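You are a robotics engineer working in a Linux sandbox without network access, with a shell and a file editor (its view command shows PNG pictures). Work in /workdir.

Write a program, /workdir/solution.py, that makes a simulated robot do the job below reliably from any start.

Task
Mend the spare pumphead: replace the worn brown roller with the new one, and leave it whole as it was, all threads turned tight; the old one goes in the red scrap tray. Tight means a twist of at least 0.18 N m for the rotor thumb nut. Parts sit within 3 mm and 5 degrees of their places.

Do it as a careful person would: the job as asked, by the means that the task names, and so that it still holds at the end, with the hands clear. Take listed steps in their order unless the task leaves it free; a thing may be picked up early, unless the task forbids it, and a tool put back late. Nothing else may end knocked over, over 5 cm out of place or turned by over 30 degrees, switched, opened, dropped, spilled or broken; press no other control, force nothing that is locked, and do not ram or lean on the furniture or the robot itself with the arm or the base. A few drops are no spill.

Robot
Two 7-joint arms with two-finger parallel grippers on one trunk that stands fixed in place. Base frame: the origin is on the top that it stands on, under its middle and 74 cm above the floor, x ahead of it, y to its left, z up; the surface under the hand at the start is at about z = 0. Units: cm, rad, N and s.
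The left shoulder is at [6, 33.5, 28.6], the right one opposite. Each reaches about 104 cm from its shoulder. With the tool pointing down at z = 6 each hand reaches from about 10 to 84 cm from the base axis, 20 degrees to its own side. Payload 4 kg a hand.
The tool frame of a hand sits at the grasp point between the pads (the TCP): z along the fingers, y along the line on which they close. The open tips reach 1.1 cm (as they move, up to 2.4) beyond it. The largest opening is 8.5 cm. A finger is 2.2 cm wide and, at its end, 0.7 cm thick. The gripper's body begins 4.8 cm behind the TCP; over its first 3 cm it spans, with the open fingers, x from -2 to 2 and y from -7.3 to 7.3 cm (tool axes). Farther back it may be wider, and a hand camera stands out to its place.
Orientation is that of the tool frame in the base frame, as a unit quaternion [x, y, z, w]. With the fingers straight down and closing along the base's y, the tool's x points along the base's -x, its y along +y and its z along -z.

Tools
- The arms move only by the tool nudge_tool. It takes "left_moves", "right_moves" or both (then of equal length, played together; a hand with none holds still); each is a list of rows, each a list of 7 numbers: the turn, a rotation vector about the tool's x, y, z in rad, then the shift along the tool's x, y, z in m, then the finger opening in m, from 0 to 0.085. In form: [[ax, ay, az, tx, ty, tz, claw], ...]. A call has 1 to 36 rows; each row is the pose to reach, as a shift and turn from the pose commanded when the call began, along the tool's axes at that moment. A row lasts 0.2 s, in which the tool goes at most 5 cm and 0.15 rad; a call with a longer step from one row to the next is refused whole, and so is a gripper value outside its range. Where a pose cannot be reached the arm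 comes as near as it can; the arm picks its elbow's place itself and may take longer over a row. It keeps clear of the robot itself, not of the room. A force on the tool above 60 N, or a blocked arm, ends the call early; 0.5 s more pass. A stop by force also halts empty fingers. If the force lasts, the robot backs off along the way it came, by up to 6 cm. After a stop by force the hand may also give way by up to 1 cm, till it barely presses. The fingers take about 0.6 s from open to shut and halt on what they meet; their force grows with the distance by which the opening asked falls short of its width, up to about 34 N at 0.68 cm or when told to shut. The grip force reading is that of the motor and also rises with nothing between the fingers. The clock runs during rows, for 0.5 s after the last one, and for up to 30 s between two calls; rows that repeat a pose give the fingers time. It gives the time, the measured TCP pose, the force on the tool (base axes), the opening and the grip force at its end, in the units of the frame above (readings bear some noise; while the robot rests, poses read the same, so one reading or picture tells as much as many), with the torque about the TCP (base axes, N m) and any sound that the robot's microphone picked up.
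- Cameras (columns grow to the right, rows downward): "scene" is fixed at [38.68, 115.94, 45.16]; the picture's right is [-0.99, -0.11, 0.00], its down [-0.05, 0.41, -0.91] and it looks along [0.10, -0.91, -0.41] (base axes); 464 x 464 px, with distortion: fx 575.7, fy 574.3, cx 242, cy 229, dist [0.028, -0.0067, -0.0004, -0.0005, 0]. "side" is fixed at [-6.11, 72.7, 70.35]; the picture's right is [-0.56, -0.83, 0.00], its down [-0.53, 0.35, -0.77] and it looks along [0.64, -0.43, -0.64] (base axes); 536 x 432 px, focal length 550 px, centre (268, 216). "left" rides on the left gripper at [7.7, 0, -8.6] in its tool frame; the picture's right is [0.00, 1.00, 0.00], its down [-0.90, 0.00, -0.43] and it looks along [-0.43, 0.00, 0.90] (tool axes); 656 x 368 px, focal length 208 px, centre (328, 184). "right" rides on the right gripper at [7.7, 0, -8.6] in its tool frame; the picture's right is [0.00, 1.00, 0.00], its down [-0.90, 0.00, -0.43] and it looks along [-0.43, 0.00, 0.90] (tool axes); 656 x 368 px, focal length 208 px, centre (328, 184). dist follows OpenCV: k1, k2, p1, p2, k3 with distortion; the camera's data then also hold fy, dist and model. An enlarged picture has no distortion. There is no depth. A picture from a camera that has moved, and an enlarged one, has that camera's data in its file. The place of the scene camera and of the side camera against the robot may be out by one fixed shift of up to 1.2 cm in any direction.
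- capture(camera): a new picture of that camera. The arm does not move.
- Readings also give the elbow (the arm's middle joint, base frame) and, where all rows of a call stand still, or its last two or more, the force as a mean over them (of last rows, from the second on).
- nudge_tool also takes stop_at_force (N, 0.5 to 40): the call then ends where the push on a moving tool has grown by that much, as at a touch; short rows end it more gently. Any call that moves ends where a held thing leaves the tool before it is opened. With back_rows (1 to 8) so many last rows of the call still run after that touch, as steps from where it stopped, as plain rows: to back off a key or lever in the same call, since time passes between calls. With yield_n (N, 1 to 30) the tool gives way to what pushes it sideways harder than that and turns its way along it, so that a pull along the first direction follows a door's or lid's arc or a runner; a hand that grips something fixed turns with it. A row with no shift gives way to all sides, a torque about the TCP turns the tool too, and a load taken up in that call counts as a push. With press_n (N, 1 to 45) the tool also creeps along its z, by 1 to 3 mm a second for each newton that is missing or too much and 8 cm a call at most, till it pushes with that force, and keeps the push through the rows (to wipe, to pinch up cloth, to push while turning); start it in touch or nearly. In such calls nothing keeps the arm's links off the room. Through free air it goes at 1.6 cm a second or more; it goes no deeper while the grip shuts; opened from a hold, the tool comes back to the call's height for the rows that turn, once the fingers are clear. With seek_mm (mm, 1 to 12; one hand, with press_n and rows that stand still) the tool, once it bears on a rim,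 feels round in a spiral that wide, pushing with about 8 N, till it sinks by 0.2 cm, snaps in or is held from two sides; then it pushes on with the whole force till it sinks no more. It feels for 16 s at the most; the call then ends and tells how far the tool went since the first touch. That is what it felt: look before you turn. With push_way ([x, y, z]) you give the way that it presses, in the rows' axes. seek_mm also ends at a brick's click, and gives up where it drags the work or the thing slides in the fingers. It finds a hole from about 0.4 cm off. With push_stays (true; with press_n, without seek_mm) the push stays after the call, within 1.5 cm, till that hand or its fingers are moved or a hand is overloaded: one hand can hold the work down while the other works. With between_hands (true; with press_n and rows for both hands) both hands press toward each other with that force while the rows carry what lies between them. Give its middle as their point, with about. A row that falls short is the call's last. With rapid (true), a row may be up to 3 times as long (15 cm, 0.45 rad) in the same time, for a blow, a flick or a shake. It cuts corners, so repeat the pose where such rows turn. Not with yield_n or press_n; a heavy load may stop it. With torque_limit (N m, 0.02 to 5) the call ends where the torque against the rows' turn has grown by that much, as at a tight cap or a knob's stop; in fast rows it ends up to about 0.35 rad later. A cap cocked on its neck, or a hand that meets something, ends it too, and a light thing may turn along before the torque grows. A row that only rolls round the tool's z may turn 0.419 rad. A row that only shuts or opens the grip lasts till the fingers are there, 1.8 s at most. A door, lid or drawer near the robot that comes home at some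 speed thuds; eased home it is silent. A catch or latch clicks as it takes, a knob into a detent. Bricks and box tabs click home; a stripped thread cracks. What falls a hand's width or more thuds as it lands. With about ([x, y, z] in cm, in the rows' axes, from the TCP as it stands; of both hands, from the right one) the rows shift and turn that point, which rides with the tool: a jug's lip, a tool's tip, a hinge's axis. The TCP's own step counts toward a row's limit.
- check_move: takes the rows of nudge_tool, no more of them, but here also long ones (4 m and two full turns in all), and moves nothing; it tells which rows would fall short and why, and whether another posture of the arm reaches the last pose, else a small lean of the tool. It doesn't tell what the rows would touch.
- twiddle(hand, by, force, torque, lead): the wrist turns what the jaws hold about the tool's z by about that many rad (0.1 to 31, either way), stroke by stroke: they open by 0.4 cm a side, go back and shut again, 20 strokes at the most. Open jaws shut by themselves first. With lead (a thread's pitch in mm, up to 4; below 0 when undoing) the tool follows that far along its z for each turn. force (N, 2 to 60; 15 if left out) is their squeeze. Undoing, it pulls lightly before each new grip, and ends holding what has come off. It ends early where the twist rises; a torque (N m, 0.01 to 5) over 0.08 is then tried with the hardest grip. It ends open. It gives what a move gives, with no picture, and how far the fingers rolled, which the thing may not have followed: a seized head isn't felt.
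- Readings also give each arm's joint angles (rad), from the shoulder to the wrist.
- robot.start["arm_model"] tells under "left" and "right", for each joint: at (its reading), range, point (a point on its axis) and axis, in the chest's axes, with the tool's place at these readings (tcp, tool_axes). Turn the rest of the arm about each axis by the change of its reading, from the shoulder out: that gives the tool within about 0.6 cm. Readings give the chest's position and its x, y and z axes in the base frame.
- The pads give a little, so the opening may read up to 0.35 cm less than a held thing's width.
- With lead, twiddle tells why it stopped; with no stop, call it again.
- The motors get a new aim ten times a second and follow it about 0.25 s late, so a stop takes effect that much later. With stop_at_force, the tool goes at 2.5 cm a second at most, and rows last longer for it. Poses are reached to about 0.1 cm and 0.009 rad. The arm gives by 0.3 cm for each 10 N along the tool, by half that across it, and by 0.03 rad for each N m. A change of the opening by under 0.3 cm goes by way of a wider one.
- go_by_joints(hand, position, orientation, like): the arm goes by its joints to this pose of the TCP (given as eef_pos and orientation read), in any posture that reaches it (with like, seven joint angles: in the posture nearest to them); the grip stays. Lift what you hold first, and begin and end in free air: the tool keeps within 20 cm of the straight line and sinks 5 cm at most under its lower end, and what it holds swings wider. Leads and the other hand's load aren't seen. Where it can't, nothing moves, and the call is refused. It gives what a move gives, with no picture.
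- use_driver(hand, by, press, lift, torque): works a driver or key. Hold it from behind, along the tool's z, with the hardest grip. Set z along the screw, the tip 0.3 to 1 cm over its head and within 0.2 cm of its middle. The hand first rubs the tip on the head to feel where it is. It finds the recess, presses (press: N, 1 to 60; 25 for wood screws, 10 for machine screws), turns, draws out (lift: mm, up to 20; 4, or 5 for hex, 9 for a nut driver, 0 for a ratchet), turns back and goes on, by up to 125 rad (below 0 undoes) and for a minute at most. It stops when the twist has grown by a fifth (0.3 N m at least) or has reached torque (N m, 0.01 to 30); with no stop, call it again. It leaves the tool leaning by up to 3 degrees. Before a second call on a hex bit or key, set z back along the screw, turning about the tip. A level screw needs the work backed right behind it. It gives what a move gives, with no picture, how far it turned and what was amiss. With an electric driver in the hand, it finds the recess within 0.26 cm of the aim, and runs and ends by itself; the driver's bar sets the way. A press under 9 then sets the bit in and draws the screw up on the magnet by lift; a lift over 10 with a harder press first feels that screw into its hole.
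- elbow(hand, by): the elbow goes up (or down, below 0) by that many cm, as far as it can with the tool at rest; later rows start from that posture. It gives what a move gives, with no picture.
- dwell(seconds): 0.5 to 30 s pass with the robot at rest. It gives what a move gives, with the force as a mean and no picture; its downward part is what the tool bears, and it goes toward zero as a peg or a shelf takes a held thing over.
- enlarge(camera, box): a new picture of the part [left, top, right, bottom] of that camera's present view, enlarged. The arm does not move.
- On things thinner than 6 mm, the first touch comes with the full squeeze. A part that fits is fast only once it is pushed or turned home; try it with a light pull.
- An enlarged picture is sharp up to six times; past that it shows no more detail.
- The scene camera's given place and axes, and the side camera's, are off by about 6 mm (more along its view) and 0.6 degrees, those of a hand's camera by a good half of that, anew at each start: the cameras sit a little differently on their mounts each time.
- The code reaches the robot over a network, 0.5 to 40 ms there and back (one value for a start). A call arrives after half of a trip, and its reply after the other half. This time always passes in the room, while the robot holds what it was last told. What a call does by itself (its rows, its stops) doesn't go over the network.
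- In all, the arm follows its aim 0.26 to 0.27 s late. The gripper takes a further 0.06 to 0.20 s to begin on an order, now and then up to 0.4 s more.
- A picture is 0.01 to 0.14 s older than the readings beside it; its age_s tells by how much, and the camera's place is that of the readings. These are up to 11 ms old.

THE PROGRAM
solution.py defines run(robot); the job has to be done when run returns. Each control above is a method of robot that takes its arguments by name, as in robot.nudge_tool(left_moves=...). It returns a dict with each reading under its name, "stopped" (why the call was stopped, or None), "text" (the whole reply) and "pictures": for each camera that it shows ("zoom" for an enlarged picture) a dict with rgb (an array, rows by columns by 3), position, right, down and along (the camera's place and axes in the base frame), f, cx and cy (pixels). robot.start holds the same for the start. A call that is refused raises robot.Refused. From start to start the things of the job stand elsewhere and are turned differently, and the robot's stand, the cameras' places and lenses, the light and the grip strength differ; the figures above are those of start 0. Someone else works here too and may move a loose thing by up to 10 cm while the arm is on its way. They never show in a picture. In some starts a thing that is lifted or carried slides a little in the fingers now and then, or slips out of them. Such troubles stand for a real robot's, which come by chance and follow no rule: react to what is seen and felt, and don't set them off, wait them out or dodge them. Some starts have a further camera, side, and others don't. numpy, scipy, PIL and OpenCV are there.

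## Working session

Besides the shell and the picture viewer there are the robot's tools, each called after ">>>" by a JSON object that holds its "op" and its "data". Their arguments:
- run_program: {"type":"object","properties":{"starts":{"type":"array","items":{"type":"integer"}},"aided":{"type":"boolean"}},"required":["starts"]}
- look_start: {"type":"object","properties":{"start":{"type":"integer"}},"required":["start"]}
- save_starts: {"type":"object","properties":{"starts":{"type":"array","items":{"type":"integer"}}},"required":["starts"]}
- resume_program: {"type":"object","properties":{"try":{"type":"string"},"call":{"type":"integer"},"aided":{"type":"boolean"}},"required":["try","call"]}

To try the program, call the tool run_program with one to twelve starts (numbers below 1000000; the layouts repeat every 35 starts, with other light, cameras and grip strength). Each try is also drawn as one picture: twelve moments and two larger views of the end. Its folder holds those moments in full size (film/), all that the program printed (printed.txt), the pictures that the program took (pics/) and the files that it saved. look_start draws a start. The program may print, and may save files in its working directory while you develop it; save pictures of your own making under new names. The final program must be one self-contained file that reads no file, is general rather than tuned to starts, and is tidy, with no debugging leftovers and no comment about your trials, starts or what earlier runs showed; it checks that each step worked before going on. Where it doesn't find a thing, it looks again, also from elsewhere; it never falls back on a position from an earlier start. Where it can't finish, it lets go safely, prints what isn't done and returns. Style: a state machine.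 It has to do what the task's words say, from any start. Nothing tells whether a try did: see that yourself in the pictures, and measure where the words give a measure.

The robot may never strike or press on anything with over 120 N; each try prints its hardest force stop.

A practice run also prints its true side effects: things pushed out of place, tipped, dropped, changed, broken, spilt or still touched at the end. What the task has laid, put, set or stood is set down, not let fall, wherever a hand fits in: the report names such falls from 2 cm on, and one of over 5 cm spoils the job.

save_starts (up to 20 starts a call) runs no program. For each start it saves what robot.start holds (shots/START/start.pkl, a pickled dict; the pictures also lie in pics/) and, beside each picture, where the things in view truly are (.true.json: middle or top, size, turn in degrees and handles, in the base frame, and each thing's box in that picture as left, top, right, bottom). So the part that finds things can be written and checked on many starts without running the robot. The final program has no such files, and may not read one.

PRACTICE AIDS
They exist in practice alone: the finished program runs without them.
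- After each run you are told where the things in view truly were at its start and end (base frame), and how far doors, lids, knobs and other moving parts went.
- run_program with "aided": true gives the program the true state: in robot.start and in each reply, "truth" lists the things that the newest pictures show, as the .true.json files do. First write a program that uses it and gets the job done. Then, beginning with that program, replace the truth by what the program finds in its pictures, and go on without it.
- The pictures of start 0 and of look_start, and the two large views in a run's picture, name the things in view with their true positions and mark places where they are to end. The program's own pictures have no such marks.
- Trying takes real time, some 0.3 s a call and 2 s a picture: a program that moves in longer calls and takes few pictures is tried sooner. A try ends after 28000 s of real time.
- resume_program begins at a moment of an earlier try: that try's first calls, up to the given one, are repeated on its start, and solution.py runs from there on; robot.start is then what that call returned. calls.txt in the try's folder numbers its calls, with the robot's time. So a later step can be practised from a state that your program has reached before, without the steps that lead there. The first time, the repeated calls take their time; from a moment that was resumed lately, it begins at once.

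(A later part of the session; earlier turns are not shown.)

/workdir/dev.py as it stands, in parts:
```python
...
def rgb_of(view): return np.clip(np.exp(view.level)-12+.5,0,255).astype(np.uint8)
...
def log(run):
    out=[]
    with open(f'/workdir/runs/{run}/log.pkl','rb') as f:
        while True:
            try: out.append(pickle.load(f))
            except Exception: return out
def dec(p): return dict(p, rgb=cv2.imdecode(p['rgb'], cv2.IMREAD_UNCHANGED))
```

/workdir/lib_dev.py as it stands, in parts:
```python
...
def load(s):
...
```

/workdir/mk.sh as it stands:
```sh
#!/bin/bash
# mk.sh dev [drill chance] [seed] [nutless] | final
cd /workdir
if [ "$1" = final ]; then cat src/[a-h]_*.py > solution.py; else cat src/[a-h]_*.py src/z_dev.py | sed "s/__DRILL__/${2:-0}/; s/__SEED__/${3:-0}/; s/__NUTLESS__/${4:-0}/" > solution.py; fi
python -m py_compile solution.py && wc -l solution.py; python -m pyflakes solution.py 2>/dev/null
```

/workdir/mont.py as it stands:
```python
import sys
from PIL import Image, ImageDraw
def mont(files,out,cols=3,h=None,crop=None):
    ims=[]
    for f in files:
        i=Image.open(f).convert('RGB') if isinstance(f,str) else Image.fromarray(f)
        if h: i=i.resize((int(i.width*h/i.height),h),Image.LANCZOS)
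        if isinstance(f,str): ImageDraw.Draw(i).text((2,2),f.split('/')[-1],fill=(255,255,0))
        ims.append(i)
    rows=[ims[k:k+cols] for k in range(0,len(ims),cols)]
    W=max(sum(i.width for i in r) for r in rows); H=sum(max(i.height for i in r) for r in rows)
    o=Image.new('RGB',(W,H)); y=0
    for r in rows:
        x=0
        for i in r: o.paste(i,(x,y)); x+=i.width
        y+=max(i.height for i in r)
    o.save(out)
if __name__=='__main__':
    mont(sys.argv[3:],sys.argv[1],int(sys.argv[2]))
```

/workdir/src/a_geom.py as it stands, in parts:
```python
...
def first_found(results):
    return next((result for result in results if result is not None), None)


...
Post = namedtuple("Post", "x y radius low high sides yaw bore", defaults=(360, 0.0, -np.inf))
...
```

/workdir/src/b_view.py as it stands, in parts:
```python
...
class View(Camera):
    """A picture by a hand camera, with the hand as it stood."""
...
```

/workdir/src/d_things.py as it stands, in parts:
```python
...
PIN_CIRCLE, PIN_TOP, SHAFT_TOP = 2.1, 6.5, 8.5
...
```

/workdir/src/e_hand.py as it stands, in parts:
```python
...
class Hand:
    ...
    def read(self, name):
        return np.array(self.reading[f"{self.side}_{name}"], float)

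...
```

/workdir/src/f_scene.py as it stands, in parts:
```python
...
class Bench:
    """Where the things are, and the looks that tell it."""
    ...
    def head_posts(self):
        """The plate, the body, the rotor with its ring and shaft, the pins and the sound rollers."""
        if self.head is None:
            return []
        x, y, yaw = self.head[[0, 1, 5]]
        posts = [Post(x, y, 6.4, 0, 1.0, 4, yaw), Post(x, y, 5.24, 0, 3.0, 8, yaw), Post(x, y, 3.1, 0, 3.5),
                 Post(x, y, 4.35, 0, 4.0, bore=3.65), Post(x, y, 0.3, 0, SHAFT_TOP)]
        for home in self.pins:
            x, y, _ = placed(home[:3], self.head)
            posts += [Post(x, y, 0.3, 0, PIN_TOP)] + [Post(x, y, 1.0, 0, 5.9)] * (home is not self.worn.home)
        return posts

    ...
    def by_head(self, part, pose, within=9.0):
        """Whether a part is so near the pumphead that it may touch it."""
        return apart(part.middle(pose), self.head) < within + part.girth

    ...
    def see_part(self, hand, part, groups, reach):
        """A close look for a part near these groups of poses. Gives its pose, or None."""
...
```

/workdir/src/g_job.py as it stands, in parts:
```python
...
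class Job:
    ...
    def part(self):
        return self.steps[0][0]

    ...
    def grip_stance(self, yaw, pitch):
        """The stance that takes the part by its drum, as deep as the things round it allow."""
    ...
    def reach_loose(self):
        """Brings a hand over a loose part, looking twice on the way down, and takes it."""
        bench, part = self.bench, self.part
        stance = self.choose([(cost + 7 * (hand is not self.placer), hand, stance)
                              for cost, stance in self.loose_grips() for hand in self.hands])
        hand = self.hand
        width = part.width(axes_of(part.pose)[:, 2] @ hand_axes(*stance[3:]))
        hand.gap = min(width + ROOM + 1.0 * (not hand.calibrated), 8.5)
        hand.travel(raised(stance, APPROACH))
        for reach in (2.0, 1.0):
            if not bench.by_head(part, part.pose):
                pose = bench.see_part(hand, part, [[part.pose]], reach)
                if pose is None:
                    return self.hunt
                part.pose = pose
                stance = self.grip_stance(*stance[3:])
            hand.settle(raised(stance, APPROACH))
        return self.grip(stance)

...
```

```bash
cd /workdir && cat > t11.py <<'E'
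from dev import *
def zoom(run,n):
    L=log(run); p=list(L[n-1][2]['pictures'].values())[0]; im=dec(p)['rgb']; h,w=im.shape[:2]; return im[:,(w-h)//2:(w+h)//2].copy()
def combviews(path):
    S=pickle.load(open(path,'rb')); V=[]
    for d in S['views']:
        v=View.__new__(View); d=dict(d); v.level=np.log(cv2.imdecode(d.pop('png'),cv2.IMREAD_UNCHANGED).astype(np.float32)+12); v.slopes={}; vars(v).update(d); V.append(v)
    b=Bench([]); b.head,b.pins,b.scrap,b.spares=S['head'],S['pins'],S['scrap'],S['spares']
    for p,(pose,m,home) in zip(b.parts,S['parts']): p.pose,p.mounted,p.home=pose,m,home
    return S,V,b,[p for p in b.parts if p.name==S['part']][0]
def sq(im): h,w=im.shape[:2]; return im[:,(w-h)//2:(w+h)//2].copy()
if __name__=='__main__':
    ims=[zoom('015_start17',308),zoom('015_start17',306)]
    for f in('8/comb_59','24/comb_59','21/comb_221','22/comb_221','21/comb_172','11/comb_588'):
        S,V,b,p=combviews(f'runs/015_start{f}.pkl'); ims.append(sq(rgb_of(V[1]))); print(V[1].size,V[1].focal)
    mont(ims,'view/a.png',4,400)
E
python t11.py
```

```text
[656 368] 478.8
[656 368] 478.8
[656 368] 388.9
[656 368] 394.9
[656 368] 392.9
[656 368] 481.8
```

View /workdir/view/a.png

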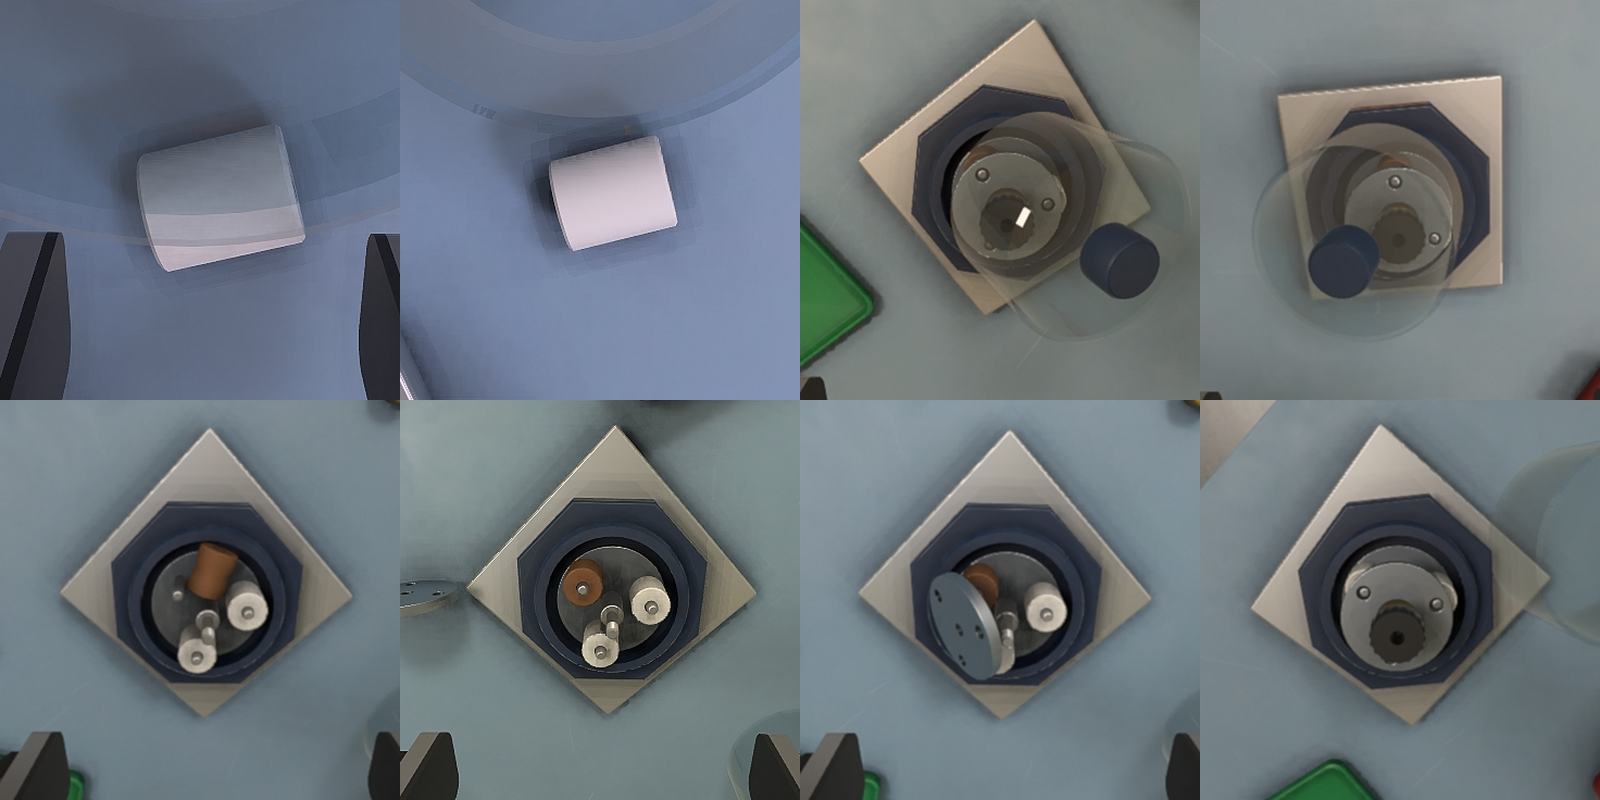

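```bash
cd /workdir && python - <<'E'
def sub(f,a,b):
    s=open(f).read(); assert s.count(a)>=1,(f,a); open(f,'w').write(s.replace(a,b))
g='src/g_job.py'; f='src/f_scene.py'
sub(g,'''            if not bench.by_head(part, part.pose):
                pose = bench.see_part(hand, part, [[part.pose]], reach)
                if pose is None:
                    return self.hunt
                part.pose = pose
                stance = self.grip_stance(*stance[3:])
''','''            pose = part.pose if bench.by_head(part, part.pose) else bench.see_part(hand, part, [[part.pose]], reach)
            if pose is None and not self.setbacks:
                return self.hunt
            part.pose = first_found([pose, part.pose])
            stance = self.grip_stance(*stance[3:])
''')
sub(f,'Post(x, y, 0.3, 0, SHAFT_TOP)]','Post(x, y, 0.55, 0, 6.0), Post(x, y, 0.3, 0, SHAFT_TOP)]')
E
./mk.sh dev 0 0; mkdir -p old/v2a; cp src/* old/v2a/
```

```text
1675 solution.py
```

>>> {"op": "run_program", "data": {"starts": [25,26,27,28,29,30,31,32,33,34,6,9], "aided": true}}

```text
start 25: the program ran to its end; ended at 664 s after 256 calls; force stops 0; side effects: none; picture: runs/016_start25/film.png
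truly, at the start (base frame, cm): spare pumphead middle [27.8, 4.2, 4.2], turned 96.0 degrees; new roller middle [35.8, 15.9, 1.2], turned -23.0 degrees; white roller middle [26.6, 5.9, 4.7], turned 96.0 degrees; rotor disc middle [27.8, 4.2, 6.3], turned 96.0 degrees; brass collar middle [27.8, 4.2, 7.2], turned 96.0 degrees; rotor thumb nut middle [27.8, 4.2, 8.6], turned 96.0 degrees; clear rotor cover middle [27.8, 4.2, 7.6], turned 96.0 degrees; worn brown roller middle [29.9, 4.4, 4.7], turned 96.0 degrees; red scrap tray top [21.4, -18.1, 0.4], turned 6.0 degrees; red scrap tray middle [21.4, -18.1, 1.4], turned 6.0 degrees; green spares tray middle [22.7, 20.4, 0.6], turned 66.0 degrees
truly, at the end (base frame, cm): spare pumphead middle [27.8, 4.2, 4.2], turned 96.0 degrees; new roller middle [29.9, 4.3, 4.7], turned -32.0 degrees; white roller middle [26.6, 5.9, 4.7], turned 96.0 degrees; white roller middle [26.9, 2.3, 4.7], turned 96.0 degrees; rotor disc middle [27.8, 4.1, 6.3], turned 96.0 degrees; brass collar middle [27.8, 4.1, 7.2], turned 96.0 degrees; rotor thumb nut middle [27.8, 4.2, 8.6], turned 161.0 degrees; clear rotor cover middle [27.8, 4.2, 7.6], turned 96.0 degrees; worn brown roller middle [21.3, -17.9, 1.6], turned 66.0 degrees; red scrap tray top [21.4, -18.1, 0.4], turned 6.0 degrees
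cover: set aside
thumb nut: set aside
collar: set aside
disc: set aside
worn roller: put in the scrap tray
new roller: mounted
disc: mounted
collar: mounted
reach_loose: the thumb nut is not in the fingers
thumb nut: mounted
cover: mounted
The pumphead is mended.
real 1195 cpu 16

start 26: the program ran to its end; ended at 663 s after 249 calls; force stops 0; side effects: none; picture: runs/016_start26/film.png
truly, at the start (base frame, cm): spare pumphead middle [54.9, -28.4, 4.2], turned 80.0 degrees; new roller middle [36.1, -16.4, 1.6], turned -105.0 degrees; white roller middle [54.2, -26.4, 4.7], turned 80.0 degrees; white roller middle [53.6, -30.0, 4.7], turned 80.0 degrees; rotor disc middle [54.9, -28.4, 6.3], turned 80.0 degrees; brass collar middle [54.9, -28.4, 7.2], turned 80.0 degrees; rotor thumb nut middle [54.9, -28.4, 8.6], turned 80.0 degrees; clear rotor cover middle [54.9, -28.4, 7.6], turned 80.0 degrees; worn brown roller middle [57.0, -28.7, 4.7], turned 80.0 degrees; red scrap tray top [61.2, -51.0, 0.4], turned 103.0 degrees; red scrap tray middle [61.2, -51.0, 1.4], turned 103.0 degrees; green spares tray middle [32.1, -17.6, 0.6], turned 155.0 degrees; plate board middle [42.5, -67.9, -15.7], turned 135.0 degrees
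truly, at the end (base frame, cm): spare pumphead middle [54.9, -28.4, 4.2], turned 80.0 degrees; new roller middle [57.0, -28.8, 4.7], turned -114.0 degrees; white roller middle [54.2, -26.5, 4.7], turned 80.0 degrees; white roller middle [53.6, -30.0, 4.7], turned 80.0 degrees; rotor disc middle [54.9, -28.4, 6.3], turned 80.0 degrees; brass collar middle [54.9, -28.4, 7.2], turned 80.0 degrees; rotor thumb nut middle [54.9, -28.4, 8.6], turned 160.0 degrees; clear rotor cover middle [54.9, -28.4, 7.6], turned 80.0 degrees; worn brown roller middle [60.9, -51.0, 1.6], turned 50.0 degrees; red scrap tray top [61.2, -51.0, 0.4], turned 103.0 degrees
cover: set aside
thumb nut: set aside
collar: set aside
disc: set aside
worn roller: put in the scrap tray
new roller: mounted
disc: mounted
collar: mounted
thumb nut: mounted
cover: mounted
The pumphead is mended.
real 1213 cpu 15

start 27: the program ran to its end; ended at 713 s after 277 calls; force stops 0; side effects: none; picture: runs/016_start27/film.png
truly, at the start (base frame, cm): spare pumphead middle [41.6, -12.0, 4.2], turned 140.0 degrees; new roller middle [30.3, 7.6, 1.2], turned 137.0 degrees; white roller middle [39.6, -11.6, 4.7], turned 140.0 degrees; white roller middle [42.4, -13.9, 4.7], turned 140.0 degrees; rotor disc middle [41.6, -12.0, 6.3], turned 140.0 degrees; brass collar middle [41.6, -12.0, 7.2], turned 140.0 degrees; rotor thumb nut middle [41.6, -12.0, 8.6], turned 140.0 degrees; clear rotor cover middle [41.6, -12.0, 7.6], turned 140.0 degrees; worn brown roller middle [43.0, -10.4, 4.7], turned 140.0 degrees; red scrap tray top [50.0, -35.8, 0.4], turned 110.0 degrees; red scrap tray middle [50.0, -35.8, 1.4], turned 110.0 degrees
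truly, at the end (base frame, cm): spare pumphead middle [41.6, -12.0, 4.2], turned 140.0 degrees; new roller middle [42.9, -10.4, 4.7], turned 96.0 degrees; white roller middle [39.5, -11.6, 4.7], turned 140.0 degrees; white roller middle [42.3, -13.9, 4.7], turned 140.0 degrees; rotor disc middle [41.6, -12.0, 6.3], turned 140.0 degrees; brass collar middle [41.6, -12.0, 7.2], turned 140.0 degrees; rotor thumb nut middle [41.6, -12.0, 8.6], turned -126.0 degrees; clear rotor cover middle [41.6, -12.0, 7.6], turned 138.0 degrees; worn brown roller middle [49.7, -35.7, 1.6], turned 110.0 degrees; red scrap tray top [50.0, -35.8, 0.4], turned 110.0 degrees
cover: set aside
thumb nut: set aside
collar: set aside
lift: the disc is not in the fingers
disc: set aside
worn roller: put in the scrap tray
new roller: mounted
disc: mounted
collar: mounted
thumb nut: mounted
cover: mounted
The pumphead is mended.
real 1332 cpu 106

start 28: the program ran to its end; ended at 663 s after 257 calls; force stops 0; side effects: none; picture: runs/016_start28/film.png
truly, at the start (base frame, cm): spare pumphead middle [38.9, -27.0, 4.2], turned 119.0 degrees; new roller middle [54.0, -31.6, 1.2], turned -91.0 degrees; white roller middle [37.1, -26.0, 4.7], turned 119.0 degrees; white roller middle [38.9, -29.1, 4.7], turned 119.0 degrees; rotor disc middle [38.9, -27.0, 6.3], turned 119.0 degrees; brass collar middle [38.9, -27.0, 7.2], turned 119.0 degrees; rotor thumb nut middle [38.9, -27.0, 8.6], turned 119.0 degrees; clear rotor cover middle [38.9, -27.0, 7.6], turned 119.0 degrees; worn brown roller middle [40.8, -26.0, 4.7], turned 119.0 degrees; red scrap tray top [59.0, -43.0, 0.4], turned 136.0 degrees; red scrap tray middle [59.0, -43.0, 1.4], turned 136.0 degrees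; green spares tray middle [32.2, -8.8, 0.6], turned 143.0 degrees
truly, at the end (base frame, cm): spare pumphead middle [38.9, -27.0, 4.2], turned 119.0 degrees; new roller middle [40.7, -26.1, 4.7], turned -136.0 degrees; white roller middle [37.1, -26.0, 4.7], turned 119.0 degrees; white roller middle [38.9, -29.1, 4.7], turned 119.0 degrees; rotor disc middle [38.9, -27.0, 6.3], turned 119.0 degrees; brass collar middle [38.9, -27.0, 7.2], turned 119.0 degrees; rotor thumb nut middle [38.9, -27.0, 8.6], turned 178.0 degrees; clear rotor cover middle [38.9, -27.0, 7.6], turned 120.0 degrees; worn brown roller middle [58.7, -42.7, 1.6], turned 104.0 degrees; red scrap tray top [59.0, -43.0, 0.4], turned 136.0 degrees
cover: set aside
thumb nut: set aside
collar: set aside
disc: set aside
worn roller: put in the scrap tray
new roller: mounted
disc: mounted
collar: mounted
thumb nut: mounted
cover: mounted
The pumphead is mended.
real 1269 cpu 14

start 29: the program ran to its end; ended at 632 s after 238 calls; force stops 0; side effects: none; picture: runs/016_start29/film.png
truly, at the start (base frame, cm): spare pumphead middle [20.5, -4.3, 4.2], turned 20.0 degrees; new roller middle [41.9, 4.4, 1.2], turned -3.0 degrees; white roller middle [21.9, -2.7, 4.7], turned 20.0 degrees; rotor disc middle [20.5, -4.3, 6.3], turned 20.0 degrees; brass collar middle [20.5, -4.3, 7.2], turned 20.0 degrees; rotor thumb nut middle [20.5, -4.3, 8.6], turned 20.0 degrees; clear rotor cover middle [20.5, -4.3, 7.6], turned 20.0 degrees; worn brown roller middle [21.2, -6.3, 4.7], turned 20.0 degrees; red scrap tray top [28.1, -25.9, 0.4], turned 79.0 degrees; red scrap tray middle [28.1, -25.9, 1.4], turned 79.0 degrees; green spares tray middle [30.6, 11.7, 0.6],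 turned 76.0 degrees
truly, at the end (base frame, cm): spare pumphead middle [20.5, -4.3, 4.2], turned 20.0 degrees; new roller middle [21.2, -6.3, 4.7], turned -26.0 degrees; white roller middle [21.8, -2.7, 4.7], turned 20.0 degrees; white roller middle [18.4, -4.0, 4.7], turned 20.0 degrees; rotor disc middle [20.4, -4.3, 6.3], turned 20.0 degrees; brass collar middle [20.5, -4.3, 7.2], turned 20.0 degrees; rotor thumb nut middle [20.5, -4.3, 8.6], turned -9.0 degrees; clear rotor cover middle [20.5, -4.3, 7.6], turned 20.0 degrees; worn brown roller middle [27.8, -25.7, 1.6], turned 21.0 degrees; red scrap tray top [28.1, -25.9, 0.4], turned 79.0 degrees
cover: set aside
thumb nut: set aside
collar: set aside
disc: set aside
worn roller: put in the scrap tray
new roller: mounted
disc: mounted
collar: mounted
thumb nut: mounted
cover: mounted
The pumphead is mended.
real 1240 cpu 14

start 30: the program ran to its end; ended at 675 s after 256 calls; force stops 0; side effects: none; picture: runs/016_start30/film.png
truly, at the start (base frame, cm): spare pumphead middle [38.2, -9.5, 4.2], turned 78.0 degrees; new roller middle [11.8, -3.4, 1.2], turned 48.0 degrees; white roller middle [37.6, -7.5, 4.7], turned 78.0 degrees; white roller middle [36.8, -11.1, 4.7], turned 78.0 degrees; rotor disc middle [38.2, -9.5, 6.3], turned 78.0 degrees; brass collar middle [38.2, -9.5, 7.2], turned 78.0 degrees; rotor thumb nut middle [38.2, -9.5, 8.6], turned 78.0 degrees; clear rotor cover middle [38.2, -9.5, 7.6], turned 78.0 degrees; worn brown roller middle [40.2, -10.0, 4.7], turned 78.0 degrees; red scrap tray top [46.4, -32.1, 0.4], turned 133.0 degrees; red scrap tray middle [46.4, -32.1, 1.4], turned 133.0 degrees
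truly, at the end (base frame, cm): spare pumphead middle [38.2, -9.6, 4.2], turned 78.0 degrees; new roller middle [40.2, -10.0, 4.7], turned 5.0 degrees; white roller middle [37.5, -7.6, 4.7], turned 78.0 degrees; white roller middle [36.8, -11.1, 4.7], turned 78.0 degrees; rotor disc middle [38.2, -9.6, 6.3], turned -162.0 degrees; brass collar middle [38.1, -9.6, 7.2], turned 78.0 degrees; rotor thumb nut middle [38.2, -9.6, 8.6], turned 130.0 degrees; clear rotor cover middle [38.2, -9.6, 7.6], turned 78.0 degrees; worn brown roller middle [46.2, -32.1, 1.6], turned 48.0 degrees; red scrap tray top [46.4, -32.1, 0.4], turned 133.0 degrees
cover: set aside
thumb nut: set aside
collar: set aside
disc: set aside
worn roller: put in the scrap tray
new roller: mounted
push_home: the disc does not go home
disc: mounted
collar: mounted
thumb nut: mounted
cover: mounted
The pumphead is mended.
real 1265 cpu 16

start 31: the program ran to its end; ended at 652 s after 237 calls; force stops 0; side effects: none; picture: runs/016_start31/film.png
truly, at the start (base frame, cm): spare pumphead middle [44.0, -20.8, 4.2], turned 144.0 degrees; new roller middle [32.1, -25.4, 1.2], turned -12.0 degrees; white roller middle [41.9, -20.6, 4.7], turned 144.0 degrees; white roller middle [44.8, -22.7, 4.7], turned 144.0 degrees; rotor disc middle [44.0, -20.8, 6.3], turned 144.0 degrees; brass collar middle [44.0, -20.8, 7.2], turned 144.0 degrees; rotor thumb nut middle [44.0, -20.8, 8.6], turned 144.0 degrees; clear rotor cover middle [44.0, -20.8, 7.6], turned 144.0 degrees; worn brown roller middle [45.2, -19.1, 4.7], turned 144.0 degrees; red scrap tray top [51.4, -37.6, 0.4], turned 164.0 degrees; red scrap tray middle [51.4, -37.6, 1.4], turned 164.0 degrees; green spares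 tray middle [25.2, -2.4, 0.6], turned 136.0 degrees
truly, at the end (base frame, cm): spare pumphead middle [44.0, -20.8, 4.2], turned 144.0 degrees; new roller middle [45.2, -19.1, 4.7], turned -2.0 degrees; white roller middle [41.9, -20.6, 4.7], turned 144.0 degrees; white roller middle [44.8, -22.8, 4.7], turned 144.0 degrees; rotor disc middle [44.0, -20.8, 6.3], turned 144.0 degrees; brass collar middle [44.0, -20.9, 7.2], turned 130.0 degrees; rotor thumb nut middle [44.0, -20.8, 8.6], turned 165.0 degrees; clear rotor cover middle [44.0, -20.8, 7.6], turned 144.0 degrees; worn brown roller middle [51.1, -37.6, 1.6], turned 114.0 degrees; red scrap tray top [51.4, -37.6, 0.4], turned 164.0 degrees
cover: set aside
thumb nut: set aside
collar: set aside
disc: set aside
worn roller: put in the scrap tray
new roller: mounted
disc: mounted
collar: mounted
thumb nut: mounted
cover: mounted
The pumphead is mended.
real 1172 cpu 16

start 32: the program ran to its end; ended at 650 s after 240 calls; force stops 0; side effects: none; picture: runs/016_start32/film.png
truly, at the start (base frame, cm): spare pumphead middle [39.0, -31.9, 4.2], turned 143.0 degrees; new roller middle [37.1, -15.8, 1.2], turned 171.0 degrees; white roller middle [36.9, -31.7, 4.7], turned 143.0 degrees; white roller middle [39.8, -33.9, 4.7], turned 143.0 degrees; rotor disc middle [39.0, -31.9, 6.3], turned 143.0 degrees; brass collar middle [39.0, -31.9, 7.2], turned 143.0 degrees; rotor thumb nut middle [39.0, -31.9, 8.6], turned 143.0 degrees; clear rotor cover middle [39.0, -31.9, 7.6], turned 143.0 degrees; worn brown roller middle [40.3, -30.2, 4.7], turned 143.0 degrees; red scrap tray top [56.6, -43.2, 0.4], turned 166.0 degrees; red scrap tray middle [56.6, -43.2, 1.4], turned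 166.0 degrees; green spares tray middle [29.7, -9.7, 0.6], turned 135.0 degrees
truly, at the end (base frame, cm): spare pumphead middle [39.0, -31.9, 4.2], turned 143.0 degrees; new roller middle [40.3, -30.3, 4.7], turned -108.0 degrees; white roller middle [36.9, -31.7, 4.7], turned 143.0 degrees; white roller middle [39.8, -33.9, 4.7], turned 143.0 degrees; rotor disc middle [39.0, -32.0, 6.3], turned 143.0 degrees; brass collar middle [39.0, -32.0, 7.2], turned 143.0 degrees; rotor thumb nut middle [39.0, -31.9, 8.6], turned -144.0 degrees; clear rotor cover middle [39.0, -31.9, 7.6], turned 143.0 degrees; worn brown roller middle [56.3, -43.2, 1.6], turned 128.0 degrees; red scrap tray top [56.6, -43.2, 0.4], turned 166.0 degrees
cover: set aside
thumb nut: set aside
collar: set aside
disc: set aside
worn roller: put in the scrap tray
new roller: mounted
disc: mounted
collar: mounted
thumb nut: mounted
cover: mounted
The pumphead is mended.
real 1225 cpu 15

start 33: the program ran to its end; ended at 661 s after 253 calls; force stops 0; side effects: none; picture: runs/016_start33/film.png
truly, at the start (base frame, cm): spare pumphead middle [39.3, -10.3, 4.2], turned 97.0 degrees; new roller middle [17.8, -4.5, 1.2], turned 44.0 degrees; white roller middle [38.1, -8.7, 4.7], turned 97.0 degrees; white roller middle [38.5, -12.3, 4.7], turned 97.0 degrees; rotor disc middle [39.3, -10.3, 6.3], turned 97.0 degrees; brass collar middle [39.3, -10.3, 7.2], turned 97.0 degrees; rotor thumb nut middle [39.3, -10.3, 8.6], turned 97.0 degrees; clear rotor cover middle [39.3, -10.3, 7.6], turned 97.0 degrees; worn brown roller middle [41.4, -10.1, 4.7], turned 97.0 degrees; red scrap tray top [47.1, -28.6, 0.4], turned 154.0 degrees; red scrap tray middle [47.1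, -28.6, 1.4], turned 154.0 degrees
truly, at the end (base frame, cm): spare pumphead middle [39.3, -10.4, 4.2], turned 96.0 degrees; new roller middle [41.3, -10.2, 4.7], turned -85.0 degrees; white roller middle [38.0, -8.8, 4.7], turned 97.0 degrees; white roller middle [38.4, -12.4, 4.7], turned 96.0 degrees; rotor disc middle [39.3, -10.4, 6.3], turned -144.0 degrees; brass collar middle [39.2, -10.4, 7.2], turned 96.0 degrees; rotor thumb nut middle [39.3, -10.4, 8.6], turned -173.0 degrees; clear rotor cover middle [39.3, -10.4, 7.6], turned 97.0 degrees; worn brown roller middle [46.9, -28.9, 1.6], turned 67.0 degrees; red scrap tray top [47.1, -28.6, 0.4], turned 154.0 degrees
cover: set aside
thumb nut: set aside
collar: set aside
disc: set aside
worn roller: put in the scrap tray
new roller: mounted
disc: mounted
collar: mounted
thumb nut: mounted
cover: mounted
The pumphead is mended.
real 1300 cpu 16

start 34: the program ran to its end; ended at 680 s after 265 calls; force stops 0; side effects: none; picture: runs/016_start34/film.png
truly, at the start (base frame, cm): spare pumphead middle [35.1, -8.4, 4.2], turned 85.0 degrees; new roller middle [13.1, -4.1, 1.2], turned 166.0 degrees; white roller middle [34.2, -6.5, 4.7], turned 85.0 degrees; white roller middle [33.9, -10.1, 4.7], turned 85.0 degrees; rotor disc middle [35.1, -8.4, 6.3], turned 85.0 degrees; brass collar middle [35.1, -8.4, 7.2], turned 85.0 degrees; rotor thumb nut middle [35.1, -8.4, 8.6], turned 85.0 degrees; clear rotor cover middle [35.1, -8.4, 7.6], turned 85.0 degrees; worn brown roller middle [37.2, -8.6, 4.7], turned 85.0 degrees; red scrap tray top [49.7, -29.2, 0.4], turned 144.0 degrees; red scrap tray middle [49.7, -29.2, 1.4], turned 144.0 degrees
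truly, at the end (base frame, cm): spare pumphead middle [35.2, -8.4, 4.2], turned 85.0 degrees; new roller middle [37.3, -8.6, 4.7], turned 100.0 degrees; white roller middle [34.3, -6.6, 4.7], turned 85.0 degrees; white roller middle [34.0, -10.1, 4.7], turned 85.0 degrees; rotor disc middle [35.2, -8.4, 6.3], turned 85.0 degrees; brass collar middle [35.2, -8.4, 7.2], turned 95.0 degrees; rotor thumb nut middle [35.2, -8.4, 8.6], turned -108.0 degrees; clear rotor cover middle [35.2, -8.4, 7.6], turned 85.0 degrees; worn brown roller middle [49.2, -29.5, 1.6], turned 69.0 degrees; red scrap tray top [49.7, -29.2, 0.4], turned 144.0 degrees
cover: set aside
thumb nut: set aside
collar: set aside
disc: set aside
worn roller: put in the scrap tray
new roller: mounted
disc: mounted
collar: mounted
thumb nut: mounted
cover: mounted
The pumphead is mended.
real 1249 cpu 18

start 6: the program ran to its end; ended at 729 s after 323 calls; force stops 0; side effects: none; picture: runs/016_start6/film.png
truly, at the start (base frame, cm): spare pumphead middle [45.8, 30.7, 4.2], turned -169.0 degrees; new roller middle [25.0, 22.0, 1.2], turned 79.0 degrees; white roller middle [44.2, 29.4, 4.7], turned -169.0 degrees; white roller middle [47.8, 30.0, 4.7], turned -169.0 degrees; rotor disc middle [45.8, 30.7, 6.3], turned -169.0 degrees; brass collar middle [45.8, 30.7, 7.2], turned -169.0 degrees; rotor thumb nut middle [45.8, 30.7, 8.6], turned -169.0 degrees; clear rotor cover middle [45.8, 30.7, 7.6], turned -169.0 degrees; worn brown roller middle [45.4, 32.8, 4.7], turned -169.0 degrees; red scrap tray top [51.4, 53.3, 0.4], turned -102.0 degrees; red scrap tray middle [51.4, 53.3, 1.4], turned -102.0 degrees; green spares tray middle [17.4, 14.7, 0.6], turned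 -128.0 degrees
truly, at the end (base frame, cm): spare pumphead middle [45.8, 30.7, 4.2], turned -169.0 degrees; new roller middle [45.4, 32.7, 4.7], turned 165.0 degrees; white roller middle [44.2, 29.3, 4.7], turned -169.0 degrees; white roller middle [47.8, 30.0, 4.7], turned -169.0 degrees; rotor disc middle [45.8, 30.7, 6.3], turned -170.0 degrees; brass collar middle [45.8, 30.7, 7.2], turned -170.0 degrees; rotor thumb nut middle [45.8, 30.7, 8.6], turned -156.0 degrees; clear rotor cover middle [45.8, 30.7, 7.6], turned -174.0 degrees; worn brown roller middle [50.8, 53.1, 1.6], turned -139.0 degrees; red scrap tray top [51.4, 53.3, 0.4], turned -102.0 degrees
cover: set aside
thumb nut: set aside
collar: set aside
disc: set aside
worn roller: put in the scrap tray
new roller: mounted
disc: mounted
collar: mounted
thumb nut: mounted
cover: mounted
The pumphead is mended.
real 1330 cpu 23

start 9: the program ran to its end; ended at 639 s after 255 calls; force stops 0; side effects: none; picture: runs/016_start9/film.png
truly, at the start (base frame, cm): spare pumphead middle [32.8, -33.1, 4.2], turned 74.0 degrees; new roller middle [36.5, -17.9, 1.2], turned 85.0 degrees; white roller middle [32.3, -31.1, 4.7], turned 74.0 degrees; white roller middle [31.3, -34.6, 4.7], turned 74.0 degrees; rotor disc middle [32.8, -33.1, 6.3], turned 74.0 degrees; brass collar middle [32.8, -33.1, 7.2], turned 74.0 degrees; rotor thumb nut middle [32.8, -33.1, 8.6], turned 74.0 degrees; clear rotor cover middle [32.8, -33.1, 7.6], turned 74.0 degrees; worn brown roller middle [34.8, -33.7, 4.7], turned 74.0 degrees; red scrap tray top [51.7, -19.9, 0.4], turned -8.0 degrees; red scrap tray middle [51.7, -19.9, 1.4], turned -8.0 degrees; green spares tray middle [27.4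, -3.6, 0.6], turned 106.0 degrees
truly, at the end (base frame, cm): spare pumphead middle [32.8, -33.1, 4.2], turned 74.0 degrees; new roller middle [34.8, -33.7, 4.7], turned 54.0 degrees; white roller middle [32.3, -31.1, 4.7], turned 74.0 degrees; white roller middle [31.3, -34.6, 4.7], turned 74.0 degrees; rotor disc middle [32.8, -33.2, 6.3], turned 74.0 degrees; brass collar middle [32.7, -33.1, 7.2], turned 74.0 degrees; rotor thumb nut middle [32.8, -33.1, 8.6], turned 134.0 degrees; clear rotor cover middle [32.8, -33.1, 7.6], turned 74.0 degrees; worn brown roller middle [51.3, -20.0, 1.6], turned 89.0 degrees; red scrap tray top [51.7, -19.9, 0.4], turned -8.0 degrees
cover: set aside
thumb nut: set aside
collar: set aside
set_aside: the right hand did not get to its place (stopped in row 10 (right hand): the held thing left the tool; the commanded pose is now the measured one)
disc: set aside
worn roller: put in the scrap tray
new roller: mounted
disc: mounted
collar: mounted
thumb nut: mounted
cover: mounted
The pumphead is mended.
real 1135 cpu 17
```

```bash
cd /workdir; show(){ n=$(grep -n "$2" runs/$1/notes.txt | head -1 | cut -d: -f1); echo "--- $1"; sed -n "$((n-$3)),$((n+$4))p" runs/$1/notes.txt | sed 's/  */ /g' | cut -c1-190; }; show 016_start25 '!!' 6 10; show 016_start30 '!!' 11 12; show 016_start27 '!!' 5 16; show 016_start9 '!!' 3 8; grep -c . runs/016_start6/notes.txt; grep "==" runs/016_start6/notes.txt | sed 's/  */ /g' | cut -c1-110 | sed -n 20,62p
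```

```text
--- 016_start25
 189 428.8 judge collar [27.86 4.22 6.71 0. 0. 0.1 ] 0.88
 189 428.8 seated True
 189 428.8 == reach_loose thumb nut left
 190 428.8 choose left [37.51 26.98 2.7 4.71 0. ] polar [32.07 1.76] of 432
 192 431.5 judge thumb nut [37.54 26.92 0. 0. 0. -1.31] 0.87
 194 433.5 judge thumb nut [38.2 26.51 0. 0. 0. -1.31] 0.82
 197 437.8 !! Trouble('the thumb nut is not in the fingers')
 197 437.8 == recover thumb nut left
 199 444.7 == hunt thumb nut left
 203 445.9 judge thumb nut [45. 22.71 0. 0. 0. -1.31] 0.87
 203 445.9 judge thumb nut [45.06 22.7 1.7 3.14 0. -1.31] 0.53
 203 445.9 judge thumb nut [44.22 23.53 1.22 1.2 1.14 -1.31] 0.49
 203 445.9 == found thumb nut left [45. 22.71 1.2 ] tilt 0.00 true [45.0, 22.7, 0.9] tilt 0
 203 445.9 == reach_loose thumb nut left
 204 445.9 choose left [45. 22.71 2.7 3.4 0. ] polar [40.33 0.52] of 432
 206 449.7 judge thumb nut [45.02 22.66 0. 0. 0. -1.31] 0.81
 209 452.6 judge thumb nut [44.96 22.7 -0. 0. 0. -1.31] 0.92
--- 016_start30
 156 383.7 == lift disc right
 157 384.8 == bring disc right
 158 384.8 choose right [38.13 -9.62 8.2 2.93 -0. ] polar [39.74 -0.84] of 3
 160 387.1 head [ 0.11 -0.04 0. 0. 0. -0.01]
 161 387.1 judge disc [-0.03 -0. -2.19 0. -0. 3.14] 0.97
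 161 387.1 judge disc [-0. -0. -2.21 0. -0.01 3.14] 0.97
 161 387.1 hold [-0.03 -0. -2.19 0. -0. 3.14] w 5.58
 164 389.9 == push_home disc right
 165 393.3 nudge_tool {'stop_at_force': 3} [38.09, -9.6, 9.74] F [0.5, 0.0, 0.5] w 5.58 j7 -0.98 stopped in row 14 (right hand): touch
 166 403.9 nudge_tool {'press_n': 8, 'seek_mm': 3} [38.11, -9.49, 8.45] F [0.9, -1.6, 0.7] w 5.52 j7 -1.03 stopped in row 4 (right hand): it sank and bears again, or is held from two sides
 167 411.5 nudge_tool {'press_n': 8, 'seek_mm': 5} [38.15, -9.52, 8.43] F [-0.4, 0.0, 1.0] w 5.52 j7 -1.01 stopped in row 4 (right hand): it sank and bears again, or is held from two sides
 167 411.5 !! Trouble('the disc does not go home')
 167 411.5 == recover disc right
 168 412.4 == lift disc right
 169 414.8 == bring disc right
 170 414.8 choose right [38.07 -9.63 8.19 5.02 0. ] polar [39.68 1.25] of 3
 172 418.9 head [-0.02 -0.08 0. 0. 0. -0.01]
 173 418.9 judge disc [-0.15 -0.05 -2.23 0. 0. 3.18] 0.85
 173 418.9 judge disc [-0.03 -0.04 -2.4 0. -0.01 -3.11] 0.90
 173 418.9 hold [-0.15 -0.05 -2.23 0. 0. 3.18] w 5.52
 176 421.8 == push_home disc right
 177 424.9 nudge_tool {'stop_at_force': 3} [38.17, -9.67, 10.02] F [0.8, 1.1, 1.7] w 5.52 j7 0.68 stopped in row 13 (right hand): touch
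 178 430.5 nudge_tool {'press_n': 8, 'seek_mm': 3} [38.3, -9.59, 8.43] F [-1.3, -0.5, 1.0] w 5.52 j7 0.68 stopped in row 4 (right hand): it sank and bears again, or is held from two sides
 181 433.9 judge disc [38.1 -9.59 6.08 0. 0. -0.21] 0.93
--- 016_start27
 87 292.0 head [-0.06 0.01 0. 0. 0. -0. ]
 89 292.0 judge disc [ 41.47 -11.87 6.11 0. 0. -1.22] 0.94
 90 292.0 choose right [ 41.52 -11.94 8.1 5.07 0. ] polar [41.3 1.39] of 6
 95 299.2 == lift disc right
 96 301.6 nudge_tool {'stop_at_force': 20} [41.56, -11.91, 11.09] F [0.7, 0.3, 0.0] w 0.00 j7 0.90 stopped in row 9 (right hand): the held thing left the tool
 96 301.6 !! Trouble('the disc is not in the fingers')
 96 301.6 == recover disc right
 98 305.1 == hunt disc right
 105 307.5 judge disc [ 5.92 -71.18 0. 0. 0. -1.24] 0.05
 106 307.5 judge disc [ -2.45 -64.19 0. 0. 0. -0.88] 0.06
 107 307.5 judge disc [ -0. -66.59 0. 0. 0. -2.08] 0.05
 112 314.5 judge disc [44.59 9.89 0. 0. 0. -0.45] 0.13
 113 314.5 judge disc [36.45 17.89 -0. 0. 0. -1.38] 0.18
 119 326.4 elbow {'by': 15} [41.51, -12.0, 17.95] F [0.1, 0.1, -0.1] w 8.50 j7 1.84 
 120 326.4 comb disc [ 41.53 -11.96 6. -0. 0. -1.21] mid [ 41.53 -11.96 6.3 ] true [41.6, -12.0, 6.3] tilt 0 cpu 88.25
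 120 326.4 == found disc right [ 41.53 -11.96 6.3 ] tilt 0.31 true [41.6, -12.0, 6.3] tilt 0
 120 326.4 == reach_mounted disc right
 122 357.6 head [-0.01 -0.01 0. 0. 0. 0. ]
 124 357.6 choose right [ 41.52 -11.94 8.1 5.07 0. ] polar [41.3 1.39] of 6
 128 364.9 == lift disc right
 129 367.2 == set_aside disc right
 130 367.2 choose right [ 35.47 -46.04 2.37 4.02 -0.01] polar [32.21 1.3 ] of 24
--- 016_start9
 98 291.7 == set_aside disc right
 99 291.7 choose right [ 59. -39.02 2.27 4.7 -0. ] polar [53.35 1.67] of 24
 100 294.1 nudge_tool {} [47.6, -35.94, 5.39] F [-0.3, -0.2, -1.5] w 0.01 j7 1.39 stopped in row 10 (right hand): the held thing left the tool
 100 294.1 !! Trouble('the right hand did not get to its place (stopped in row 10 (right hand): the held thing left the tool; the commanded pose is now the measured one)')
 100 294.1 == recover disc right
 102 299.9 == hunt disc right
 106 301.1 judge disc [ 47.26 -34.82 -0. 0. 0. -0.09] 1.00
 106 301.1 == found disc right [ 47.26 -34.82 0.3 ] tilt 0.00 true [47.3, -34.7, 0.3] tilt 0
 106 301.1 == find_worn worn roller right
 108 303.4 == reach_mounted worn roller right
 110 304.7 head [-0. -0.06 0. 0. 0. 0. ]
 112 304.7 choose right [ 34.75 -33.86 7. 2.87 0. ] polar [28.77 -0.24] of 2
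222
 90 292.6 == reach_mounted disc left
 100 302.3 == lift disc left
 101 304.7 == set_aside disc left
 107 314.6 == inspect disc left
 108 314.6 == found disc left [34.06 15.48 0.3 ] tilt 0.00 true [34.0, 15.5, 0.3] tilt 0
 108 314.6 == find_worn worn roller left
 110 317.3 == reach_mounted worn roller left
 119 325.8 == lift worn roller left
 120 328.3 == scrap worn roller left
 127 338.9 == inspect worn roller left
 128 338.9 == found worn roller left [50.75 53.11 1.6 ] tilt 0.00 true [50.8, 53.1, 1.6] tilt 0
 129 338.9 == reach_loose new roller left
 135 346.7 == hunt new roller left
 139 348.7 == found new roller left [27.69 17.34 1.2 ] tilt 0.00 true [27.6, 17.3, 1.2] tilt 0
 139 348.7 == reach_loose new roller left
 148 359.2 == lift new roller left
 149 360.3 == bring new roller left
 157 367.6 == push_home new roller left
 162 384.0 == reach_loose disc left
 172 395.2 == lift disc left
 173 396.3 == bring disc left
 183 405.7 == push_home disc left
 188 421.2 == reach_loose collar left
 197 430.6 == lift collar left
 198 431.7 == bring collar left
 206 437.4 == push_home collar left
 211 449.5 == reach_loose thumb nut left
 219 457.7 == lift thumb nut left
 220 458.9 == bring thumb nut left
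 227 463.8 == start_thread thumb nut left
 231 477.3 == tighten thumb nut left
 239 634.4 == reach_loose cover left
 243 638.6 == hunt cover left
 247 639.8 == found cover left [49.01 11.42 8. ] tilt 0.00 true [49.0, 11.4, 4.6] tilt 0
 247 639.8 == reach_loose cover left
 255 647.5 == lift cover left
 256 648.7 == bring cover left
 260 651.3 == set_aside cover left
 267 663.0 == inspect cover left
 268 663.0 == hunt cover left
 272 665.7 == found cover left [64.95 34.12 8. ] tilt 0.00 true [64.9, 34.1, 4.6] tilt 0
 272 665.7 == reach_loose cover left
 282 675.6 == lift cover left
```

```bash
cd /workdir && cat t8.py | head -30; python t8.py 016 2>&1 | cut -c1-220 | head -40; grep -h "twiddle {'by': 31" runs/016_*/notes.txt | awk '{print $(NF-11), $0}' | sed 's/.*w [0-9.]* j7//' | cut -c1-60 | paste - - | head -14
```

```text
from dev import *
import json, collections
def moves(run):
    L=log(run); last={}; out=[]; hands={}
    for i,(n,k,r) in enumerate(L):
        for s in('left','right'):
            if s+'_eef_pos' in r: hands[s]=r[s+'_eef_pos']; now=r['time']
        for key in r:
            if 'sound' in key or 'hear' in key or 'micro' in key: out.append(f'{i} {key}={r[key]}')
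        for t in r.get('truth') or []:
            if 'centre' in t and t['name'] in('spare pumphead','red scrap tray','green spares tray','new roller'):
                p=np.array(t['centre'])
                if t['name'] in last and np.linalg.norm(p-last[t['name']])>0.6 and min(apart(p,h) for h in hands.values())>3: out.append(f"{i} {now} {t['name']} {last[t['name']]}->{p}")
                last[t['name']]=p
    return out
if __name__=='__main__':
    import os
    for d in sorted(glob.glob('runs/'+sys.argv[1]+'*')): print(d[5:],moves(d[5:]))
016_start25 ['37 heard=pop', '252 heard=snap']
016_start26 ['38 heard=pop', '245 heard=snap']
016_start27 ['36 heard=pop', '273 heard=snap']
016_start28 ['37 heard=pop', '253 heard=snap']
016_start29 ['36 heard=pop', '234 heard=snap']
016_start30 ['37 heard=pop', '252 heard=snap']
016_start31 ['36 heard=pop', '233 heard=snap']
016_start32 ['36 heard=pop', '236 heard=snap']
016_start33 ['36 heard=pop', '249 heard=snap']
016_start34 ['39 heard=pop', '260 heard=snap']
016_start6 ['35 heard=pop', '132 346.0 new roller [25.  22.   1.2]->[27.6 17.3  1.2]', '318 heard=snap']
016_start9 ['38 heard=pop', '251 heard=snap']
 2.90 17.63  	 1.19 16.49  the twist at the wrist rose to the torque asked
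 -2.93 17.28  	 -1.45 16.27  the twist at the wrist rose to the torque aske
 -3.06 17.63  	 -1.14 16.06  the twist at the wrist rose to the torque aske
 -3.05 17.80  	 -0.71 15.32  the twist at the wrist rose to the torque aske
 2.92 17.63  	 0.83 16.06  the twist at the wrist rose to the torque asked
 -3.06 17.63  	 -1.02 15.60  the twist at the wrist rose to the torque aske
 -3.06 17.63  	 -1.05 16.06  the twist at the wrist rose to the torque aske
 -3.07 17.80  	 -0.85 15.78  the twist at the wrist rose to the torque aske
 -3.06 17.63  	 -1.00 15.60  the twist at the wrist rose to the torque aske
 -3.06 17.63  	 -1.07 16.06  the twist at the wrist rose to the torque aske
 2.69 17.63  	 0.36 16.06  the twist at the wrist rose to the torque asked
 -3.06 17.98  	 -0.69 15.50  the twist at the wrist rose to the torque aske
```

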